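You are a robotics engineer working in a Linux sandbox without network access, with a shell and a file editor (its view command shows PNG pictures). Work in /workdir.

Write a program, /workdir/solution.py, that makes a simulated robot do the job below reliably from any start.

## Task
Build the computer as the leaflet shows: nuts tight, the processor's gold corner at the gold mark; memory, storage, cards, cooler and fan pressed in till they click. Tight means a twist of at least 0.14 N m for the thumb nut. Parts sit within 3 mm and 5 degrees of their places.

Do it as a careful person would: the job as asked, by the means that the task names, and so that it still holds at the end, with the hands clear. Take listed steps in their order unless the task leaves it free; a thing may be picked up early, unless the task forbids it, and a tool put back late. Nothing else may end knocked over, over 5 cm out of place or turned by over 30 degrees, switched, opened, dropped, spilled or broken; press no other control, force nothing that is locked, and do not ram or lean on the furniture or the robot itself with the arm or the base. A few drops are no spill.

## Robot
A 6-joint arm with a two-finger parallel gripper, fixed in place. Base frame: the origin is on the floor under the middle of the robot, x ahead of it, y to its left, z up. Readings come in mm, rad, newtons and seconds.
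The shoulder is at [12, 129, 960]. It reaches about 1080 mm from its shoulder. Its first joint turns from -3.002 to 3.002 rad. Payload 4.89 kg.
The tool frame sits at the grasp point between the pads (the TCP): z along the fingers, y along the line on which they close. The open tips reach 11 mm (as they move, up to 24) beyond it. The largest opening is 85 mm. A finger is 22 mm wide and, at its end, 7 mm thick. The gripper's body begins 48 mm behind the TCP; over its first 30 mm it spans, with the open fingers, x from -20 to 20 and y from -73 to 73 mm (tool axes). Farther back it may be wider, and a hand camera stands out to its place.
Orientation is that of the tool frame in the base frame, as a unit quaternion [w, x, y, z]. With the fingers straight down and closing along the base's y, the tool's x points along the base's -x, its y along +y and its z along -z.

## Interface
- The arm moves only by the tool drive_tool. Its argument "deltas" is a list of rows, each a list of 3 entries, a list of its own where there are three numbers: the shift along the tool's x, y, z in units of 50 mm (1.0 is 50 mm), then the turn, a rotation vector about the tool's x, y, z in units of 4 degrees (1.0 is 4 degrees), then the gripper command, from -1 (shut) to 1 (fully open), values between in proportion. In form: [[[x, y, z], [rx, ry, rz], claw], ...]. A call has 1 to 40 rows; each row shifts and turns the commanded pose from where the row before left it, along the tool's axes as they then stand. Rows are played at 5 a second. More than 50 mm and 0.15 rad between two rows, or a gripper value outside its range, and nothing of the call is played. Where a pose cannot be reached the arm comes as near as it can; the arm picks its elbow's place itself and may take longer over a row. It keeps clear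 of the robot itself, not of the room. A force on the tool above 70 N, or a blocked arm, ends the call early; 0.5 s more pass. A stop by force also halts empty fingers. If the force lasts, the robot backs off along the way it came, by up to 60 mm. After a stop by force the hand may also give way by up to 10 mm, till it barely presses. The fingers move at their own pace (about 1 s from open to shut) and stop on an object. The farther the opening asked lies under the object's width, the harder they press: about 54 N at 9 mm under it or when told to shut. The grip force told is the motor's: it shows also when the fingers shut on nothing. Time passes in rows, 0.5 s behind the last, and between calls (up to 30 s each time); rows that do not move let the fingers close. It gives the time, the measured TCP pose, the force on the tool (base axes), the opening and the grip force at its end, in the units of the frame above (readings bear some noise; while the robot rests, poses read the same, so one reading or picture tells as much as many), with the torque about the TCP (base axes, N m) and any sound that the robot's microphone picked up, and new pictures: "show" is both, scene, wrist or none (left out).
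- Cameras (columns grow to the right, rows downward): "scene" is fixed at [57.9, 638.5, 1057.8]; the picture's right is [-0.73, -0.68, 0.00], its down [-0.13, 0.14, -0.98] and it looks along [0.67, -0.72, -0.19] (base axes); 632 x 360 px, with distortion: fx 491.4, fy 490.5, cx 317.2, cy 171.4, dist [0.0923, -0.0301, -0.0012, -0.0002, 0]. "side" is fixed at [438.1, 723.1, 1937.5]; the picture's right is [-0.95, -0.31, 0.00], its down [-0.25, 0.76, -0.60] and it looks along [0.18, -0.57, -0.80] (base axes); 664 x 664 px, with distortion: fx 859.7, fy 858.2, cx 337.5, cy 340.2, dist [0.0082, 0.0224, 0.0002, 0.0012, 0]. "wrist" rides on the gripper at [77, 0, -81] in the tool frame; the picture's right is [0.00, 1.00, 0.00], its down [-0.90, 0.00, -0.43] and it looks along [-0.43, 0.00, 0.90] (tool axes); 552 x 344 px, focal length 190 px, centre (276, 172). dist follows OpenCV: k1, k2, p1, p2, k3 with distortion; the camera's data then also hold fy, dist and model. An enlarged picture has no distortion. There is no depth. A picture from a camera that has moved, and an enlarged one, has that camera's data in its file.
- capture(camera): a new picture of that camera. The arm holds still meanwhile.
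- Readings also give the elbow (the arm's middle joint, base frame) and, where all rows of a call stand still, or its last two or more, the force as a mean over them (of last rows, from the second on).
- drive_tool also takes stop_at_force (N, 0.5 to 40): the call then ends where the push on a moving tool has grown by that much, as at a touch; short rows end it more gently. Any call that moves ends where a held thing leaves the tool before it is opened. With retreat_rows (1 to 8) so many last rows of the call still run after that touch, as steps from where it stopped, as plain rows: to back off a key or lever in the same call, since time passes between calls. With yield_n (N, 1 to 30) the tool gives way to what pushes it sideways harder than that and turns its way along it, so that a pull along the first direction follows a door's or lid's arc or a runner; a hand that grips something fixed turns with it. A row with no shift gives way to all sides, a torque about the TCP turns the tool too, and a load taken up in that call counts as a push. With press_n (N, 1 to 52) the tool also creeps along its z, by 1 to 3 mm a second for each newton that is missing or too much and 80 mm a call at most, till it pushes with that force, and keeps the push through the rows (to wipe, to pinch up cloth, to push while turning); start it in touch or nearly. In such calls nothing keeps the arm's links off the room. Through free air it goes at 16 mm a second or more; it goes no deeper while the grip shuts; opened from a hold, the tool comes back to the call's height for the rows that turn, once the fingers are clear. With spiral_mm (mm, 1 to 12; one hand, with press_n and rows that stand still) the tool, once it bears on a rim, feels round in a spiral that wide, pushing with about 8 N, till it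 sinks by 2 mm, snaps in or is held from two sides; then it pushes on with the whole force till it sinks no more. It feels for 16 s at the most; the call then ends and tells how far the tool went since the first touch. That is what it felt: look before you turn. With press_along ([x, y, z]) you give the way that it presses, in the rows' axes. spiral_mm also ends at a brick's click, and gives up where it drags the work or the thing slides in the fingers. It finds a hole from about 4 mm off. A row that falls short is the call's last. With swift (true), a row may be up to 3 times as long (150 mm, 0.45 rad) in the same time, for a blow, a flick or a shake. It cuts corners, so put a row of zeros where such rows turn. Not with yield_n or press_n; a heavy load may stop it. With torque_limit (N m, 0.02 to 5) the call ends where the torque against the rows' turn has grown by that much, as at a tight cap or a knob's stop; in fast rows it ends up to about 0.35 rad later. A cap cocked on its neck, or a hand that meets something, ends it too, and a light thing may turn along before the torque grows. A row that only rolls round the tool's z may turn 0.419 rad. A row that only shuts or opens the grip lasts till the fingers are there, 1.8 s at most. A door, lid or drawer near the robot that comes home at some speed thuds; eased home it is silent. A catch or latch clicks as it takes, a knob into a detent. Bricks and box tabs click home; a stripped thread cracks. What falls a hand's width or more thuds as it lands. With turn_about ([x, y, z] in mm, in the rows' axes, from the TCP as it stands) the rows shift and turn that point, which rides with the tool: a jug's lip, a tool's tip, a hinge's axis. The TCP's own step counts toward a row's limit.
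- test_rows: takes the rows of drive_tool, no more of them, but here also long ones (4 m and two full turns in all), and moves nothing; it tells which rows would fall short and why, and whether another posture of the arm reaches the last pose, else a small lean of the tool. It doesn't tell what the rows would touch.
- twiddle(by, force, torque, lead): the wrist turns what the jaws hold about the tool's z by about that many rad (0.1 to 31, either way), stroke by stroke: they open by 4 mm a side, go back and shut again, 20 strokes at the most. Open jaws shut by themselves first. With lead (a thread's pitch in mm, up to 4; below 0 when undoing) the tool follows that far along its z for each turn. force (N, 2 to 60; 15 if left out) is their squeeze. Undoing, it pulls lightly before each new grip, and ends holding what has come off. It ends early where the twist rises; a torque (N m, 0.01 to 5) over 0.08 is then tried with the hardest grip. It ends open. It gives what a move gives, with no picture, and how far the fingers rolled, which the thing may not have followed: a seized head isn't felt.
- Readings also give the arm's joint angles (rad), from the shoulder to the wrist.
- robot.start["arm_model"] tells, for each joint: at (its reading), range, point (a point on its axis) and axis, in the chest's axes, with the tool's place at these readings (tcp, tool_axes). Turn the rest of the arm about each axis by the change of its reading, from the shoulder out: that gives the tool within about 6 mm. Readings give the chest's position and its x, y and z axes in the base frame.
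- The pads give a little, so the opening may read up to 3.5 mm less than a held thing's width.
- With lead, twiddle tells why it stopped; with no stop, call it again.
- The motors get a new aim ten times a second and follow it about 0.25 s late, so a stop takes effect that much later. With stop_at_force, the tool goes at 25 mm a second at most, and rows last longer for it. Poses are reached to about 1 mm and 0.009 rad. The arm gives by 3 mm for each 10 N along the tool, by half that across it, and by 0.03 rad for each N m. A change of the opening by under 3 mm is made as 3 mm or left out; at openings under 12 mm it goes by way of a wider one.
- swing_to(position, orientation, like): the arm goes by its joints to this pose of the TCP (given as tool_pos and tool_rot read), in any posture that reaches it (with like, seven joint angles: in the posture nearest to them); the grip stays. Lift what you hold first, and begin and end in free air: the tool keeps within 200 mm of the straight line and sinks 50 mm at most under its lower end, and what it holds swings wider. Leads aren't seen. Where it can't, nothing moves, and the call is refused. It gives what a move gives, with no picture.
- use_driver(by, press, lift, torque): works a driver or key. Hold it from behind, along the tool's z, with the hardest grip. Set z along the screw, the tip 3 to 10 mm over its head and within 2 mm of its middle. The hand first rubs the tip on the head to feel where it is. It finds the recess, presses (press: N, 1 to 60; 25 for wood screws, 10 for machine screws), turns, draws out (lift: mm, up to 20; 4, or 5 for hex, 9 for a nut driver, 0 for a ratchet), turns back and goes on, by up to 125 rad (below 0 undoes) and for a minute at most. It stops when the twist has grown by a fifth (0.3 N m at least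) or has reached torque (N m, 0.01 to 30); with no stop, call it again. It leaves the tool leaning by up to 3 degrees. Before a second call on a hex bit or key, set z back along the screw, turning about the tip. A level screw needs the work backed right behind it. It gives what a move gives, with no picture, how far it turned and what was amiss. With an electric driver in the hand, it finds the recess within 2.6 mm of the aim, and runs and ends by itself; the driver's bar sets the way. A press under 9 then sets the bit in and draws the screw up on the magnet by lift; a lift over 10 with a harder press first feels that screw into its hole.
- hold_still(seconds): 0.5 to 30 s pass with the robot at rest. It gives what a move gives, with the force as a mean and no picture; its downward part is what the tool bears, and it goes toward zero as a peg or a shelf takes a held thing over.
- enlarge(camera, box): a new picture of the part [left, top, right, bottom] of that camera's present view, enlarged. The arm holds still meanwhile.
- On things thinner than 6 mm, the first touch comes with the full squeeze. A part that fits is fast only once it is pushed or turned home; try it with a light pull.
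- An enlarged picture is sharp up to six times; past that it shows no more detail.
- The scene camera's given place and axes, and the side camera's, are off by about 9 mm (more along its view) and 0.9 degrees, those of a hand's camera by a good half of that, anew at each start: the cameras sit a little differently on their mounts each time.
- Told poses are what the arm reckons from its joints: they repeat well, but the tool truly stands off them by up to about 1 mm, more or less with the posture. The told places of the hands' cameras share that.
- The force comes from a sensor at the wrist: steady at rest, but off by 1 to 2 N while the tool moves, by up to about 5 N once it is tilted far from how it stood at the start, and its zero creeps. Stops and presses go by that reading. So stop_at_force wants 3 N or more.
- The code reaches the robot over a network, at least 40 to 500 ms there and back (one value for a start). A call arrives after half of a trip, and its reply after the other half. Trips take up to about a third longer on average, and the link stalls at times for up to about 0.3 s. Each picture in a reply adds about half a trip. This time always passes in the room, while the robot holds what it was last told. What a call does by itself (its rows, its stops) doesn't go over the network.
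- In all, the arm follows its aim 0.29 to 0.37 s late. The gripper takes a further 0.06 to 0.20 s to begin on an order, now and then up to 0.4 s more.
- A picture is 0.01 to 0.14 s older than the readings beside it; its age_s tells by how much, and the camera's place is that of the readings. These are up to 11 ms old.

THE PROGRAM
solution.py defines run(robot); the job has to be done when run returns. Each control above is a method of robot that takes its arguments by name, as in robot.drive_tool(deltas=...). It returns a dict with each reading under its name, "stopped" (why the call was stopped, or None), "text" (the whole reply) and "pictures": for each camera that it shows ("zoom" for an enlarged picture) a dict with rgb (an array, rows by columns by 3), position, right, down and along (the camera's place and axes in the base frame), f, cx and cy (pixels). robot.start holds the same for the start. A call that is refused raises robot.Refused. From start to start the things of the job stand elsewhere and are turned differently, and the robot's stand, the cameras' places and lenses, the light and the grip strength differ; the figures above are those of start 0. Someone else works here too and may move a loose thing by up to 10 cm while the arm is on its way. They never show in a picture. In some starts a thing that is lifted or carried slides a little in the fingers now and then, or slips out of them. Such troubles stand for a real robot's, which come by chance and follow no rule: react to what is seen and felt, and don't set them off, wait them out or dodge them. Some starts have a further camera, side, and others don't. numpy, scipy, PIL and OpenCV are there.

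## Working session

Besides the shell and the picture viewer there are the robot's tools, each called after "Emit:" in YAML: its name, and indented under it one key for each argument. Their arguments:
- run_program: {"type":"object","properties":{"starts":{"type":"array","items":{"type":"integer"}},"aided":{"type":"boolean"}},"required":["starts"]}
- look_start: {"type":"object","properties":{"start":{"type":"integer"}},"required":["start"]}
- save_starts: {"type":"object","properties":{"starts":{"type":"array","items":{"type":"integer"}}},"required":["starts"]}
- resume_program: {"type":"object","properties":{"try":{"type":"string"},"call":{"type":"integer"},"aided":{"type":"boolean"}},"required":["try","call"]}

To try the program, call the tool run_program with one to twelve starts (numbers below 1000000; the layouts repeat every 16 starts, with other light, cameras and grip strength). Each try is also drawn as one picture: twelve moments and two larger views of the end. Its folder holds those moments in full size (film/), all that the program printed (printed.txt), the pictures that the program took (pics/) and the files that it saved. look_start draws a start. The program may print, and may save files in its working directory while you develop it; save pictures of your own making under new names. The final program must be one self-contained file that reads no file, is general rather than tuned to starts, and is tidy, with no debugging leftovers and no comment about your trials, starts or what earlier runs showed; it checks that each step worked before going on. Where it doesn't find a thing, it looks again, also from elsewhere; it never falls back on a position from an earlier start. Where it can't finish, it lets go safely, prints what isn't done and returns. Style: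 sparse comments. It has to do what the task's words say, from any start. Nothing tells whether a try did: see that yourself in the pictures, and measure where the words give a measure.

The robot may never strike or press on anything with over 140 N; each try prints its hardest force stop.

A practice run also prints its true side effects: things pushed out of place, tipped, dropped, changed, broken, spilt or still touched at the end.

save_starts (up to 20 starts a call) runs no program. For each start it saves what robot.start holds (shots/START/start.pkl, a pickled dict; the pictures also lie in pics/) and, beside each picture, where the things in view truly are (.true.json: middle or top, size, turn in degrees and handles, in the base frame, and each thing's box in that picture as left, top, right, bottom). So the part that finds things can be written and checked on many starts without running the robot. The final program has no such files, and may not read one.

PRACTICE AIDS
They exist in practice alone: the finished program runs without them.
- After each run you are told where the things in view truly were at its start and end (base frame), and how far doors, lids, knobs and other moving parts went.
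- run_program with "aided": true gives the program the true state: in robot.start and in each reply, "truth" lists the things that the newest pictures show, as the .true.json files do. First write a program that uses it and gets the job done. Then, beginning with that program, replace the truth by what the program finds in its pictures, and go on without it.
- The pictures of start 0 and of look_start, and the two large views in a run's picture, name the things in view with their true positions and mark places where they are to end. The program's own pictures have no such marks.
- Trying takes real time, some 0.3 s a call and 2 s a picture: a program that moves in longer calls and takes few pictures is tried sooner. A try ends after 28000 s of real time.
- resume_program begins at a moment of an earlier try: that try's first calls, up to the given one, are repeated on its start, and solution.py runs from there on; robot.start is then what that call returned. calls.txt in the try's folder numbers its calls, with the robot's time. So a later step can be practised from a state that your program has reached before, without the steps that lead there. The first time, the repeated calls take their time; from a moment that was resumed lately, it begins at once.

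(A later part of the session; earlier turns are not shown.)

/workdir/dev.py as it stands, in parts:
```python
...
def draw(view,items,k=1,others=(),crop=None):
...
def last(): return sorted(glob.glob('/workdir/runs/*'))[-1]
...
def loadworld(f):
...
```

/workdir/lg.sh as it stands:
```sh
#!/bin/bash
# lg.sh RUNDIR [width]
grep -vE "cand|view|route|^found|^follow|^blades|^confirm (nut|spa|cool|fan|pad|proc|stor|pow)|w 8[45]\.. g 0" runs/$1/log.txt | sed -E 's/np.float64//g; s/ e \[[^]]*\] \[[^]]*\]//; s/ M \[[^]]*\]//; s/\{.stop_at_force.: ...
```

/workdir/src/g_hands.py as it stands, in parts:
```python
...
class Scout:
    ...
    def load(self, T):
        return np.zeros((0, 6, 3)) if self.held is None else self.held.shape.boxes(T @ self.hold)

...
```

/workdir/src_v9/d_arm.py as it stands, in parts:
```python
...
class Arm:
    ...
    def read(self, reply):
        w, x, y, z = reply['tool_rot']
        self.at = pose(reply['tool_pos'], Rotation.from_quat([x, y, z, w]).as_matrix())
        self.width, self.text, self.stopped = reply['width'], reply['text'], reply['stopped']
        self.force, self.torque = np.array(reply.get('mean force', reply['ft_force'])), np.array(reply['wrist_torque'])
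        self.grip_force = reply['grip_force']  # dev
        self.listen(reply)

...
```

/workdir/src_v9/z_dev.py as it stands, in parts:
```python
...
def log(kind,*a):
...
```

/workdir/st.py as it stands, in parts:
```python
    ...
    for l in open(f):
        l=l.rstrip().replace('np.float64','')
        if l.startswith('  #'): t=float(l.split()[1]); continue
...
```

```bash
cd /workdir && ls runs/031_start256/h*.pkl | tr '\n' ' '; python3 - <<'E'
from dev import *
rows=[]
for n in (189,634):
    b,views,part=loadworld('runs/031_start256/h%03d.pkl'%n); T=b.arm.at@b.hold
    rows.append(np.hstack([cv2.resize(draw(v,[(part.shape,T)]),(600,370)) for v in views]))
Image.fromarray(np.vstack(rows)).save('/tmp/a.png')
E
```

```text
runs/031_start256/h036.pkl runs/031_start256/h062.pkl runs/031_start256/h080.pkl runs/031_start256/h101.pkl runs/031_start256/h119.pkl runs/031_start256/h140.pkl runs/031_start256/h189.pkl runs/031_start256/h368.pkl runs/031_start256/h382.pkl runs/031_start256/h431.pkl runs/031_start256/h480.pkl runs/031_start256/h483.pkl runs/031_start256/h532.pkl runs/031_start256/h556.pkl runs/031_start256/h577.pkl runs/031_start256/h585.pkl runs/031_start256/h588.pkl runs/031_start256/h613.pkl runs/031_start256/h634.pkl runs/031_start256/h758.pkl runs/031_start256/h784.pkl runs/031_start256/h808.pkl runs/031_start256/h826.pkl runs/031_start256/h829.pkl 
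```

View /tmp/a.png

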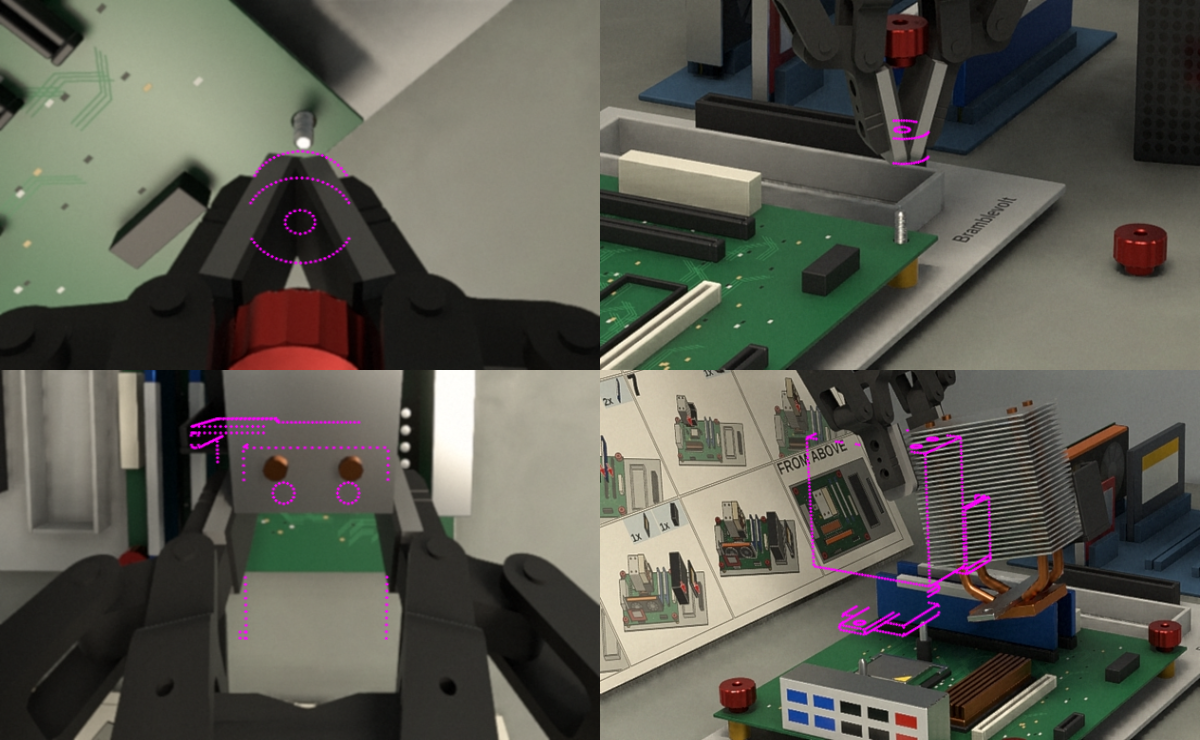

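```bash
cd /workdir && python3 - <<'E'
import glob,re,collections,numpy as np
S=collections.defaultdict(list)
for r in sorted(glob.glob('runs/02[4-9]*')+glob.glob('runs/03*')):
    try: L=open(r+'/log.txt').read().split('\n')
    except: continue
    for i,l in enumerate(L):
        m=re.match(r'held (.*?) \[(.*?)\] \[(.*?)\] sup (\S+) (\S+) gain (\S+) \[(.*?)\] ?(\w*)',l)
        if m:
            k=m[1].rstrip(' 1234'); a,b,g=float(m[4]),float(m[5]),float(m[6])
            best=b if g>0.25 else a
            call=next((re.match(r'\s+view (\d+)',x)[1] for x in L[i::-1] if x.startswith('  view')),'')
            S[k].append((best,r[5:],call,a,b,m[7],m[3],m[8]))
for k,v in S.items():
    v.sort(); print(k,len(v),np.percentile([x[0] for x in v],(1,5,25,50)).round(2))
    for x in v[:5]:
        if x[0]<0.56: print('     ',x[1],x[2],x[3],x[4],'n',x[5],'slid',np.array(x[6].split(),float)[::2],x[7])
E
```

```text
mainboard 68 [0.64 0.67 0.78 0.82]
storage module 38 [0.74 0.81 0.91 0.94]
processor 35 [0.78 0.84 0.86 0.89]
memory stick 148 [0.53 0.57 0.7  0.76]
      030_start249 103 0.52 0.73 n 169, 426 slid [ -0.8   4.8 -27.5] SLID
      030_start249 87 0.53 0.73 n 150, 425 slid [ -1.    5.1 -18.9] SLID
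      030_start242 100 0.54 0.74 n 204, 403 slid [  0.9   5.2 -10.9] 
      030_start242 117 0.55 0.72 n 202, 398 slid [  0.9   4.9 -10.9] SLID
      030_start242 125 0.55 0.75 n 203, 409 slid [  0.7   5.1 -11.2] 
cooler 72 [0.49 0.62 0.71 0.75]
      031_start256 634 0.33 0.5 n 234, 539 slid [   8.9  -12.9 -454.9] 
network card 83 [0.68 0.77 0.84 0.88]
graphics card 69 [0.48 0.64 0.73 0.77]
      026_start210 568 0.4 0.3 n 444 slid [-10.7   0.8 162.7] SLID
      031_start262 776 0.52 0.37 n 623 slid [  5.9  21.5 305.5] 
power supply 47 [0.61 0.67 0.76 0.82]
drive 59 [0.62 0.68 0.8  0.83]
fan 37 [0.37 0.57 0.62 0.67]
      026_start220 512 0.25 0.36 n 334 slid [ -5.3  -4.7 -17.1] 
spacer 100 [0.7  0.78 0.86 0.9 ]
nut 110 [0.38 0.74 0.86 0.92]
      031_start256 189 0.28 0.46 n 93, 65 slid [-11.5 -19.7 690.3] 
      031_start262 239 0.35 0.5 n 86, 52 slid [   3.8  -24.6 -272.7] 
```

```bash
cd /workdir && python3 - <<'E'
from dev import *
ims=[]
for r,n in (('031_start262',239),('031_start262',776),('026_start210',568),('026_start220',512)):
    d=pickle.load(open('runs/%s/h%03d.pkl'%(r,n),'rb'))
    try:
        b,views,part=loadworld('runs/%s/h%03d.pkl'%(r,n)); T=b.arm.at@b.hold
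    except Exception as e: print(r,e); continue
    ims+=[cv2.resize(draw(v,[(part.shape,T)]),(480,300)) for v in views]
ims+=[0*ims[0]]*(-len(ims)%3)
Image.fromarray(np.vstack([np.hstack(ims[k:k+3]) for k in range(0,len(ims),3)])).save('/tmp/a.png')
E
./lg.sh 031_start262 170 > /tmp/l.txt;  n=$(grep -n "^held nut" /tmp/l.txt | grep -- "-24.6" | cut -d: -f1); sed -n "$((n-6)),$((n+14))p" /tmp/l.txt; n=$(grep -n "MISHAP graphics" /tmp/l.txt | cut -d: -f1); sed -n "$((n-24)),$((n+1))p" /tmp/l.txt
```

```text
 #235 575.2 n2 at [742.6 -71.7 766.1] F [-0. 0.2 0.5] w 20.5 g 60 
 #236 576.9 n4 at [742.1 -71.8 786.3] F [ 0. 0.1 -0.2] w 19.4 g 39 
== checkpoint 236 taken nut 1 cpu 98
 #237 584.8 n34 at [826.7 45.3 818.1] F [-0.2 0.7 0. ] w 19.4 g 52 
base tray [ 0.9 0. -0.2 -0. -0.1 -0.2] sup 1.00 20
register [-0.4 0.8 0.1 1. -1.2 -0.6] sup 0.86 171
held nut 1 [-0.5 -0.1 -1.2 -0.1 0. -0. ] [ 3.8 0.5 -24.6 0.1 -272.7 0. ] sup 0.35 0.50 gain 0.14 [86, 52] 
 #240 587.9 n4 at [827.5 44.4 807.6] F [ 0. 0. -0.1] w 19.4 g 51 sf5 
 #241 589.2 n2 at [827.5 44.4 807.7] F [-0. 0. -0.1] w 19.4 g 51 
 #242 591.1 n7 at [827.5 44.5 798.4] F [-0.2 0.1 0.6] w 19.4 g 51 sf5 row 5: touch
TOUCH nut 1 height 7.3
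RESULT nut 1 astray 0.7 caught 0 height 7.3
 #243 592.7 n2 at [827.5 44.5 798.4] F [0. 0.2 0.4] w 26.3 g 0 
 #244 594.4 n4 at [827.3 44.6 797.3] F [ 0. -0.1 0.3] w 26.3 g 0 
 #245 596.1 n2 at [827.4 44.8 797.3] F [0. 0.3 0.3] w 20.5 g 16 
 #246 598.2 n6 at [827.1 44.5 797.1] F [-2.3 -0.9 0.8] w 20.5 g 16 {'torque_limit': 0.25} 
twist -0.00 turned 1.6 miss 0.5
 #247 600.3 n6 at [826.9 45.1 796.8] F [-2.1 1.4 1.2] w 20.5 g 16 {'torque_limit': 0.25} 
twist -0.00 turned 3.2 miss 0.0
 #248 602.4 n6 at [827.7 45.4 796.7] F [0.2 0.7 0.1] w 20.5 g 16 {'torque_limit': 0.25} 
twist -0.03 turned 4.8 miss 0.0
 #767 1885.8 n5 at [1010.9 -365.1 829.4] F [-5.6 -0.8 -4.6] w 19.4 g 33 sf12 
 #768 1887.1 n2 at [1011.1 -365.1 830.9] F [-5.2 -0.9 -3.5] w 19.4 g 60 
DRAWN w 19.4
DRAW couple 0.04 [ 0.96 -5.58 -3.42] [ 0.04 -0.04 0.33] rise 0.5 w 19.4/22.8
 #769 1888.8 n4 at [1010.5 -365.1 832.7] F [-6.3 -2. -4.3] w 19.1 g 59 sf12 
DRAW couple 0.06 [ 2.1 -6.75 -4.19] [0.06 0.04 0.43] rise 2.3 w 19.1/22.8
 #770 1890.5 n4 at [1010.8 -365.5 833.2] F [-5.8 -2.7 -8.2] w 19.1 g 60 sf12 
DRAW couple 0.02 [ 2.82 -6.19 -8.13] [0.02 0.1 0.41] rise 2.8 w 19.1/22.8
 #771 1893.0 n5 at [1013.7 -363.8 841.6] F [ 0.7 -0.1 -1.7] w 16.6 g 59 sf12 
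DRAWN w 16.6
 #772 1895.0 n5 at [1013.5 -363.6 862.2] F [ 0.5 -0.1 -1.8] w 16.6 g 60 
== checkpoint 772 taken graphics card cpu 160
 #773 1904.4 n40 at [ 799.7 221.5 1037.6] F [ 0.4 -0.6 -1.9] w 16.6 g 60 
 #774 1908.9 n18 at [813. 321. 846.4] F [ 0.2 0.1 -1.8] w 16.6 g 60 
 #775 1910.2 n2 at [811. 319.8 846.5] F [ 0.6 -0.3 -1.6] w 16.6 g 60 
held graphics card [ 2.3 -0.8 20.2 3.1 -10.3 12. ] [ 5.9 -0.2 21.5 1.3 305.5 -1.3] sup 0.52 0.37 gain -0.07 [623] 
 #777 1912.6 n2 at [811.2 320. 841.5] F [ 0.7 -0.4 -1.6] w 16.6 g 60 sf5 
 #778 1914.6 n9 at [811.7 319.9 828.3] F [ 0.7 -0.4 -1.8] w 16.6 g 60 sf4 row 6: touch
SLIDE_GRIP ([5, -7, 59], [0.0, 0.0, -1.0], 'y') [-32.65 -0.05 30.07 -0. 0.39 0. ]
 #779 1916.1 n2 at [811.6 320.1 828.3] F [ 0.4 -0.2 -0.4] w 20.2 g 1 
 #780 1919.0 n7 at [812. 277.7 813.1] F [ 0.2 0. -0.5] w 20.2 g 0 sf5 
 #781 1920.9 n2 at [811.9 277.9 813. ] F [ 0. 0.2 -0.3] w 15.5 g 60 
 #782 1922.6 n4 at [812.2 278.1 832.8] F [ 0. -0.2 -2.1] w 15.5 g 59 
 #783 1925.0 n28 at [813.7 269.2 938.5] F [ 0.1 -0.3 0. ] w 0.0 g 38 heard: thud | row 8: the held thing left the tool; the commanded pose is now the measured one
MISHAP graphics card Lost('it slipped from the fingers') 
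== checkpoint 783 mishap graphics card cpu 162
```

View /tmp/a.png

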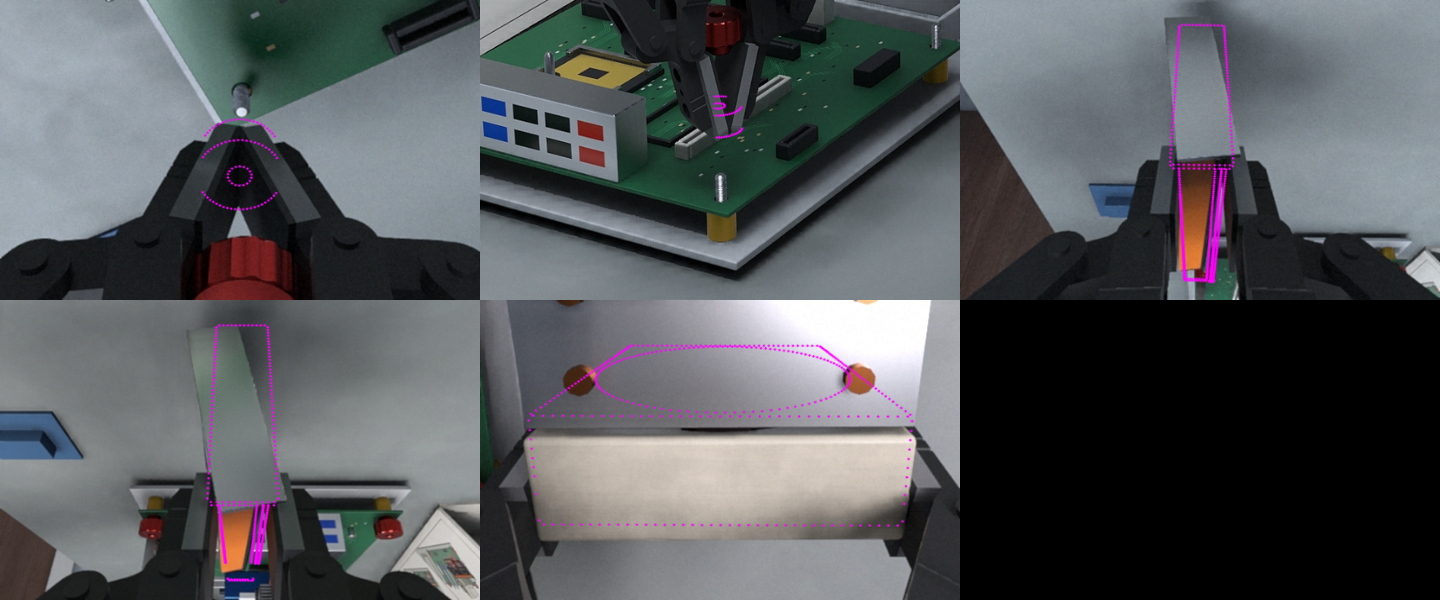

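```bash
cd /workdir && python3 - <<'E'
import glob,re,collections
H=collections.defaultdict(list)
for r in sorted(glob.glob('runs/031*')):
    L=open(r+'/log.txt').read().split('\n')
    for i,l in enumerate(L):
        if l.startswith('== checkpoint') and 'taken' in l:
            k=l.split('taken ')[1].split(' cpu')[0].rstrip(' 1234')
            x=next(x for x in L[i:] if x.startswith('route')); H[k].append(x.split()[1])
for k,v in H.items(): print(k,collections.Counter(v).most_common())
E
grep -n "MISHAP nut 3 Lost" -B9 runs/031_start261/log.txt | cut -c1-170; grep -n "MISHAP processor Lost" -B5 runs/031_start257/log.txt | cut -c1-190; sed -n 771,904p runs/031_start257/log.txt | grep -v "^confirm\|route\|view\|#" | awk '!/cand/ || $NF>-5 && $(NF-1)>0.4' | cut -c1-150 | tail -22; ls runs/031_start257/f*.pkl runs/031_start256/f*.pkl | tr '\n' ' '
```

```text
spacer [('45', 24), ('65', 23), ('25', 3)]
mainboard [('65', 12), ('45', 1)]
nut [('65', 28), ('90', 10), ('45', 8), ('125', 3), ('25', 1)]
storage module [('125', 9), ('65', 3), ('25', 1), ('90', 1)]
processor [('90', 13)]
memory stick [('90', 23), ('125', 1)]
cooler [('90', 12), ('25', 4), ('45', 2), ('125', 1)]
network card [('90', 11), ('125', 1)]
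graphics card [('165', 7), ('220', 4), ('25', 2), ('125', 2), ('90', 1)]
drive [('25', 6), ('45', 4), ('165', 3), ('125', 1)]
power supply [('125', 10), ('300', 1), ('165', 1)]
fan [('165', 7), ('220', 4), ('65', 1)]
507-  #226 489.8 n14 at [ 544.6 -358.3  797. ] e [-0.6 -0.6 -0.8] [ 3 -3 -2] F [-0.3  0.3  1.5] M [-0.04 -0.05  0.03] w 28.5 g 0 {'stop_at_force': 5} 
508-  view 227 f 951 
509-confirm nut 3 [-0.04  0.07  0.45 -0.   -0.    0.  ] sup 1.00 q 0.97 136
510-  #228 492.0 n7 at [ 545.1 -358.5  767.7] e [-0.1 -0.9 -0.5] [ 3 -3 -2] F [-0.7 -0.3  1.2] M [ 0.05 -0.12  0.01] w 28.5 g 0 {'stop_at_force': 5} 
511-  #229 493.5 n2 at [ 545.1 -358.5  767.8] e [-0.1 -0.9 -0.4] [ 3 -3 -2] F [-0.8 -0.3  1.3] M [ 0.03 -0.08  0.01] w 20.8 g 51  
512-  #230 495.0 n4 at [ 544.8 -358.1  788.2] e [-0.4 -0.5 -0. ] [ 3 -3 -2] F [-0.8 -0.1  0.4] M [ 0.04 -0.09  0.01] w 20.8 g 51  
513-== checkpoint 230 taken nut 3 cpu 65
514-route 125 0 3.0
515-  #231 497.5 n39 at [ 554.3 -352.9  891.5] e [-261.  -148.    70.8] [    5     5 -2967] F [-0.5 -0.4  0.8] M [ 0.08 -0.09  0.01] w 0.0 g 38  heard: thud | stopped in 
516:MISHAP nut 3 Lost('it slipped from the fingers') 
766-  #371 877.0 n2 at [653.4 124.3 776.4] e [ 0.4 -0.1  0.3] [ 0 -3  6] F [-0.   0.6  1.4] M [-0.03  0.07  0.02] w 37.1 g 59  
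767-  #372 878.5 n4 at [652.7 124.6 796. ] e [-0.3  0.2 -0.1] [ 0 -3  6] F [ 0.1  0.5 -0.5] M [-0.05  0.03  0.01] w 37.1 g 59  
768-== checkpoint 372 taken processor cpu 78
769-route 90 0 3.0
770-  #373 881.6 n22 at [754.3  45.2 853.6] e [-101.9   80.1   42.3] [3 0 2] F [-0.4  0.8  0. ] M [-0.1  -0.05  0.01] w 0.0 g 38  stopped in row 12: the held thing left the tool; the command
771:MISHAP processor Lost('it slipped from the fingers') 
   else processor [15.24  0.61  0.89 -0.   -0.    0.02] sup 0.65 q 0.62 200
touch_down True 5.4
follow mainboard [-0.76 -0.09 -0.   -0.   -0.    0.  ] sup 0.87 0.87 2378
follow rack [-1.97 -0.33 -0.   -0.    0.   -0.01] sup 0.80 1.00 31
PLAN processor (([0, 0, 13], [0.0, 0.3, -1.0], 'x'), 0, 0.0, '') 10.1 False
   else processor [ 1.5   1.78  5.75  0.06  0.12 -0.05] sup 0.64 q 0.61 438
   else processor [ 3.11 -2.58  0.95 -0.    0.    0.13] sup 0.46 q 0.43 250
   else processor [ 1.1   0.45 -0.36 -0.01 -0.02  0.02] sup 0.57 q 0.51 392
   else processor [10.77  6.4   7.14 -0.   -0.    0.04] sup 0.69 q 0.56 394
touch_down True -1.7
follow mainboard [-0.83 10.63 -0.   -0.    0.   -0.04] sup 0.53 0.87 2309
follow rack [-1.11 -0.   -0.   -0.   -0.    0.  ] sup 1.00 1.00 31
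   else processor [ 2.09 -0.76 -0.02 -0.02  0.03  0.  ] sup 0.55 q 0.53 218
   else processor [13.51 -4.92  0.03  0.    0.   -0.05] sup 0.52 q 0.48 174
PLAN processor (([0, 0, 16], [-0.7, -0.0, -0.7], 'y'), 0, 0.0, '') 13.1 False
   else processor [10.19 -2.19 -0.39  0.08  0.03 -0.01] sup 0.79 q 0.38 94
   else processor [26.16 -2.58 -0.93  0.    0.   -0.02] sup 0.88 q 0.46 101
follow mainboard [-0.17  0.2  -0.   -0.   -0.   -0.  ] sup 0.87 0.87 2283
follow rack [-1.76  0.1  -0.   -0.    0.   -0.  ] sup 0.71 1.00 21
PLAN processor None inf True
DISLODGE 0 None None
MISHAP processor Failed('found no way to grip it') 
runs/031_start256/f052.pkl runs/031_start256/f202.pkl runs/031_start256/f208.pkl runs/031_start256/f225.pkl runs/031_start256/f231.pkl runs/031_start256/f352.pkl runs/031_start256/f358.pkl runs/031_start256/f652.pkl runs/031_start256/f671.pkl runs/031_start256/f690.pkl runs/031_start256/f709.pkl runs/031_start256/f728.pkl runs/031_start256/f845.pkl runs/031_start257/f054.pkl runs/031_start257/f380.pkl runs/031_start257/f386.pkl 
```

```bash
cd /workdir && sed -n 771,904p runs/031_start257/log.txt | grep -v "route\|^confirm \(nut\|spa\|cool\|fan\|pad\|pow\|net\|mem\)\|blades" | awk '!/cand/ || $(NF-1)>0.45' | sed -E 's/np.float64//g; s/ e \[[^]]*\] \[[^]]*\]//; s/ M \[[^]]*\]//; s/  +/ /g' | grep -v "w 8[45]" | cut -c1-140 | head -48; python3 - <<'E'
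from dev import *
ims=[]
b,views,part=loadworld('runs/031_start257/f386.pkl'); ims+=[cv2.resize(v.rgb,(480,300)) for v in views]
b,views,part=loadworld('runs/031_start256/f652.pkl'); ims+=[cv2.resize(v.rgb,(480,300)) for v in views]; print(part.last.round(2))
Image.fromarray(np.vstack([np.hstack(ims[k:k+3]) for k in range(0,len(ims),3)])).save('/tmp/a.png')
E
```

```text
MISHAP processor Lost('it slipped from the fingers') 
== checkpoint 373 mishap processor cpu 78
 #374 883.0 n3 at [754.1 45.3 903.5] F [ 0.4 0.2 -0.4] w 0.0 g 38 
 view 376 f 449 
 view 378 f 448 
 view 380 f 450 
 cand processor [853. -32. 769.] [0.06 0.1 0.99] 0.86 0.71 0.62 514 0.56 -4.3
 cand processor [854. 0. 768.] [0.09 0.18 0.98] 0.86 0.51 0.83 787 0.47 -6.2
 view 382 f 951 
 view 384 f 951 
 view 386 f 951 
 cand processor [858. -35. 770.] [-0.05 0.06 -1. ] 0.76 0.71 0.5 729 0.5 -2.9
 cand processor [845. -35. 768.] [-0.08 0.06 1. ] 0.74 0.54 0.96 768 0.53 -4.2
 cand processor [858. -35. 770.] [ 0.05 -0.06 -1. ] 0.76 0.72 0.5 729 0.51 -2.9
follow mainboard [-0.81 -0.13 0. -0. 0. 0. ] sup 0.88 0.89 3917
follow rack [ 0. 0. 0. -0. 0. 0.] sup 0.00 0.00 0
confirm processor [-0.85 0.24 -0.33 0. 0. 0.04] sup 0.69 q 0.68 457
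 else processor [-0.31 0.24 -0.23 0.04 0.04 0.03] sup 0.72 q 0.71 475
 else processor [-0.82 0.24 -0.29 0. 0. 0.04] sup 0.70 q 0.68 479
 else fan [-0.58 3.45 0.05 -0.04 0.04 0.01] sup 0.35 q 0.27 686
 else fan [-3.92 6.88 0. 0. -0. -0.15] sup 0.68 q 0.58 606
PLAN processor (([0, 0, 13], [-0.0, -0.3, -1.0], 'x'), 0, 0.0, '') 9.9 False
 #387 960.0 n7 at [834.8 -56.6 884.7] F [0.8 0.4 0. ] w 43.6 g 0 
 view 388 f 951 
confirm processor [ 2.9 -0.44 -0.2 0. -0. -0.03] sup 0.63 q 0.36 111
 else processor [ 1.33 1.82 9.31 -0.1 0.01 -0.01] sup 0.60 q 0.39 462
 else processor [0.05 0.14 0.09 0. 0. 0.02] sup 0.48 q 0.41 163
 #389 961.8 n2 at [831.1 -64.7 924.1] F [0.4 0.1 0.3] w 43.6 g 0 
 view 391 f 325 
follow mainboard [-0.83 -0.26 -0. -0. 0. 0. ] sup 0.87 0.87 2322
follow rack [-2. -0.33 -0. 0. -0. -0. ] sup 0.75 1.00 33
confirm processor [-0.07 1.74 -0.46 -0. 0. -0.01] sup 0.65 q 0.56 181
 else processor [ 0.14 1.73 -1.29 -0.03 0.01 -0.01] sup 0.67 q 0.47 182
 else processor [-0.1 1.79 -0.41 -0. 0. -0.01] sup 0.65 q 0.54 177
PLAN processor (([0, 0, 13], [-0.0, -0.3, -1.0], 'x'), 0, 0.0, '') 9.9 False
 #392 972.8 n17 at [834.2 -54.6 884.2] F [ 0.6 -0.1 0.1] w 43.2 g 0 
 view 393 f 951 
confirm processor [ 1.65 -2.06 1.11 -0. -0. -0.04] sup 0.49 q 0.47 314
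 else processor [ 2.5 -2.03 2.43 0.1 0.05 0. ] sup 0.59 q 0.56 448
 else processor [ 1.07 0.01 0.08 -0. 0. 0.01] sup 0.61 q 0.21 98
 #394 977.0 n14 at [840.8 -43.2 822. ] F [0.3 0.2 0.3] w 43.2 g 0 {'stop_at_force': 5} 
 view 395 f 830 
confirm processor [ 1.71 -1.03 -1.36 0. 0. 0.07] sup 0.68 q 0.47 131
 else processor [ 0.15 0.68 -1.96 0.15 0.1 0. ] sup 0.68 q 0.65 403
 else processor [15.24 0.61 0.89 -0. -0. 0.02] sup 0.65 q 0.62 200
 #396 979.8 n7 at [845.4 -42. 795.6] F [0.6 0.5 0.3] w 43.2 g 0 {'stop_at_force': 5} 
 #397 981.3 n7 at [845.8 -40.5 794. ] F [0.9 0.1 0.6] w 43.2 g 0 {'stop_at_force': 3} stopped in row 4: touch
touch_down True 5.4
[[  0.01   1.     0.   856.16]
 [ -1.     0.01   0.   -34.67]
 [  0.     0.     1.   773.39]
 [  0.     0.     0.     1.  ]]
```

View /tmp/a.png

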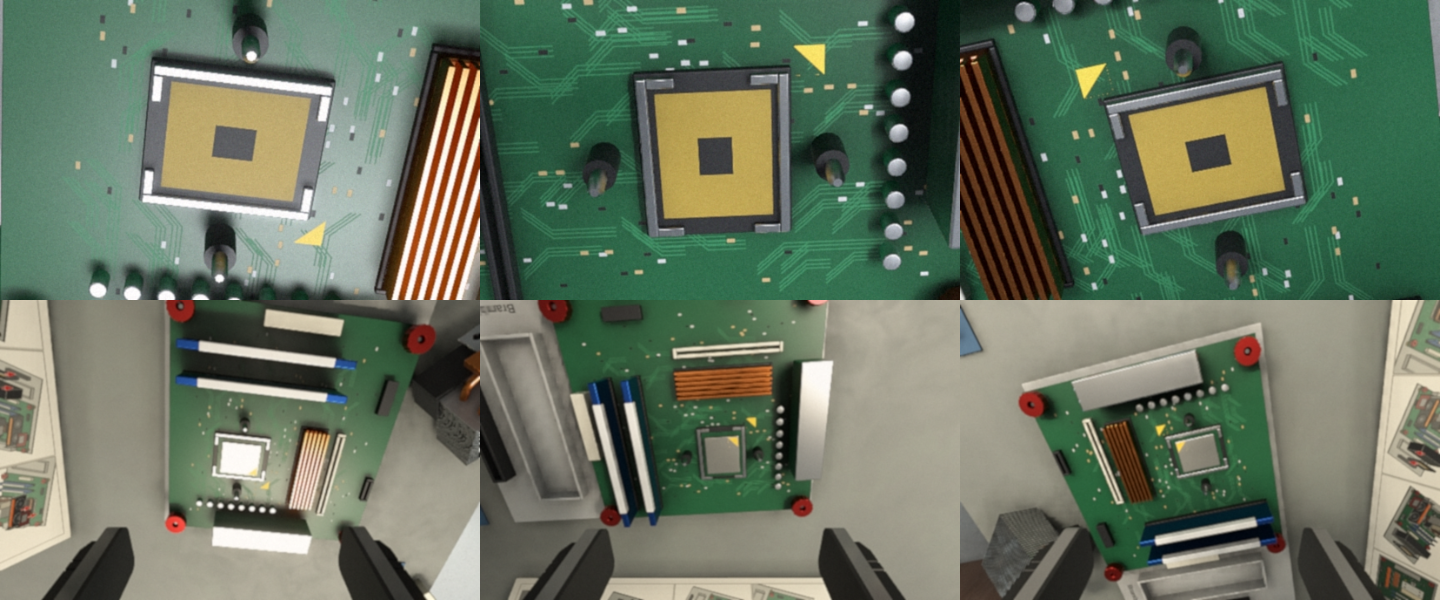

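```bash
cd /workdir; wc -l src/*.py; cat mk.sh; cat exp/all.py; cat exp/common.py
```

```text
    97 src/a_base.py
   396 src/b_vision.py
   254 src/c_parts.py
   314 src/d_arm.py
   283 src/e_bench.py
   308 src/f_grips.py
   570 src/g_hands.py
   369 src/h_job.py
    63 src/z_dev.py
  2654 total
#!/bin/bash
# mk.sh exp.py [checkpoint.pkl] : dev build = src + dev layer + experiment (overrides run); STATE holds the checkpoint
cat src/[a-z]_*.py > solution.py
if [ -n "$2" ]; then python3 -c "import zlib,base64;print('STATE=%r'%base64.b64encode(zlib.compress(open('$2','rb').read())))" >> solution.py; else echo "STATE=None" >> solution.py; fi
cat exp/common.py $1 >> solution.py; python3 -m py_compile solution.py
def run(robot):
    b,arm,P,S=begin(robot)
    capped(b,3200)
    try:
        if not STATE: b.survey(); checkpoint(b,'surveyed')
        for s in b.seats:
            if s not in b.done and not attempt(b,s) and s.name in('mainboard',): break
        b.withdraw()
    except TimeUp: print('time up')
    say('END',len(b.done)); print('done',len(b.done))
import traceback
def begin(robot):
    d=unpack(STATE) if STATE else None
    b=Builder(Counting(robot))
    if d: restore(b,d)
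    return b,b.arm,b.bench.parts,{s.name:s for s in b.seats}
def attempt(b,seat):
    say('START',seat.name)
    try:
        b.complete(seat); return True
    except Exception as e:
        say('FAILED',seat.name,repr(e)); checkpoint(b,'failed'); print('FAILED',seat.name,repr(e)[:80])
        if not isinstance(e,Failed): say(traceback.format_exc())
        try: b.withdraw()
        except Exception: say(traceback.format_exc())
        b.bench.parts[seat.name].fixed=True; b.due=b.arm.caught
        return False
def now(b): return float(b.arm.text.split('\n')[0][6:])
def seeded(robot): return np.random.default_rng(int(abs(robot.start['pictures']['scene']['position'][0])*100))
def shortcut(b,S):
    b.survey(); checkpoint(b,'surveyed')
    S['mainboard'].T=np.eye(4); S['mainboard'].depth=STUD_TOP
    return attempt(b,S['mainboard'])
def dropper(b,rng,lo=15,hi=170):
    arm=b.arm; play=arm.play; st=dict(name=None,left=0)
    def wrapped(path,**o):
        if b.held is not None and b.held.name==st['name'] and arm.least_width>0:
            d=np.cumsum([gap(A,B)[0] for A,B in zip([arm.aim]+path,path)])
            if d[-1]>st['left']:
                k=int(np.searchsorted(d,st['left']))+1; st['name']=None
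                play(path[:k],**o); arm.least_width=0; w=arm.opening
                arm.grip(b.grasp.width+4); say('FORCED DROP',b.held.name,arm.at[:3,3].round()); play([raised(arm.aim,12),raised(arm.aim,25)]); arm.grip(w)
                raise Lost('forced')
            st['left']-=d[-1]
        return play(path,**o)
    arm.play=wrapped
    def arm_it(name): st.update(name=name,left=rng.uniform(lo,hi))
    return arm_it
class TimeUp(BaseException): pass
def capped(b,limit):
    read=b.arm.read
    def wrapped(reply):
        read(reply)
        if reply['time']>limit: raise TimeUp
    b.arm.read=wrapped
```

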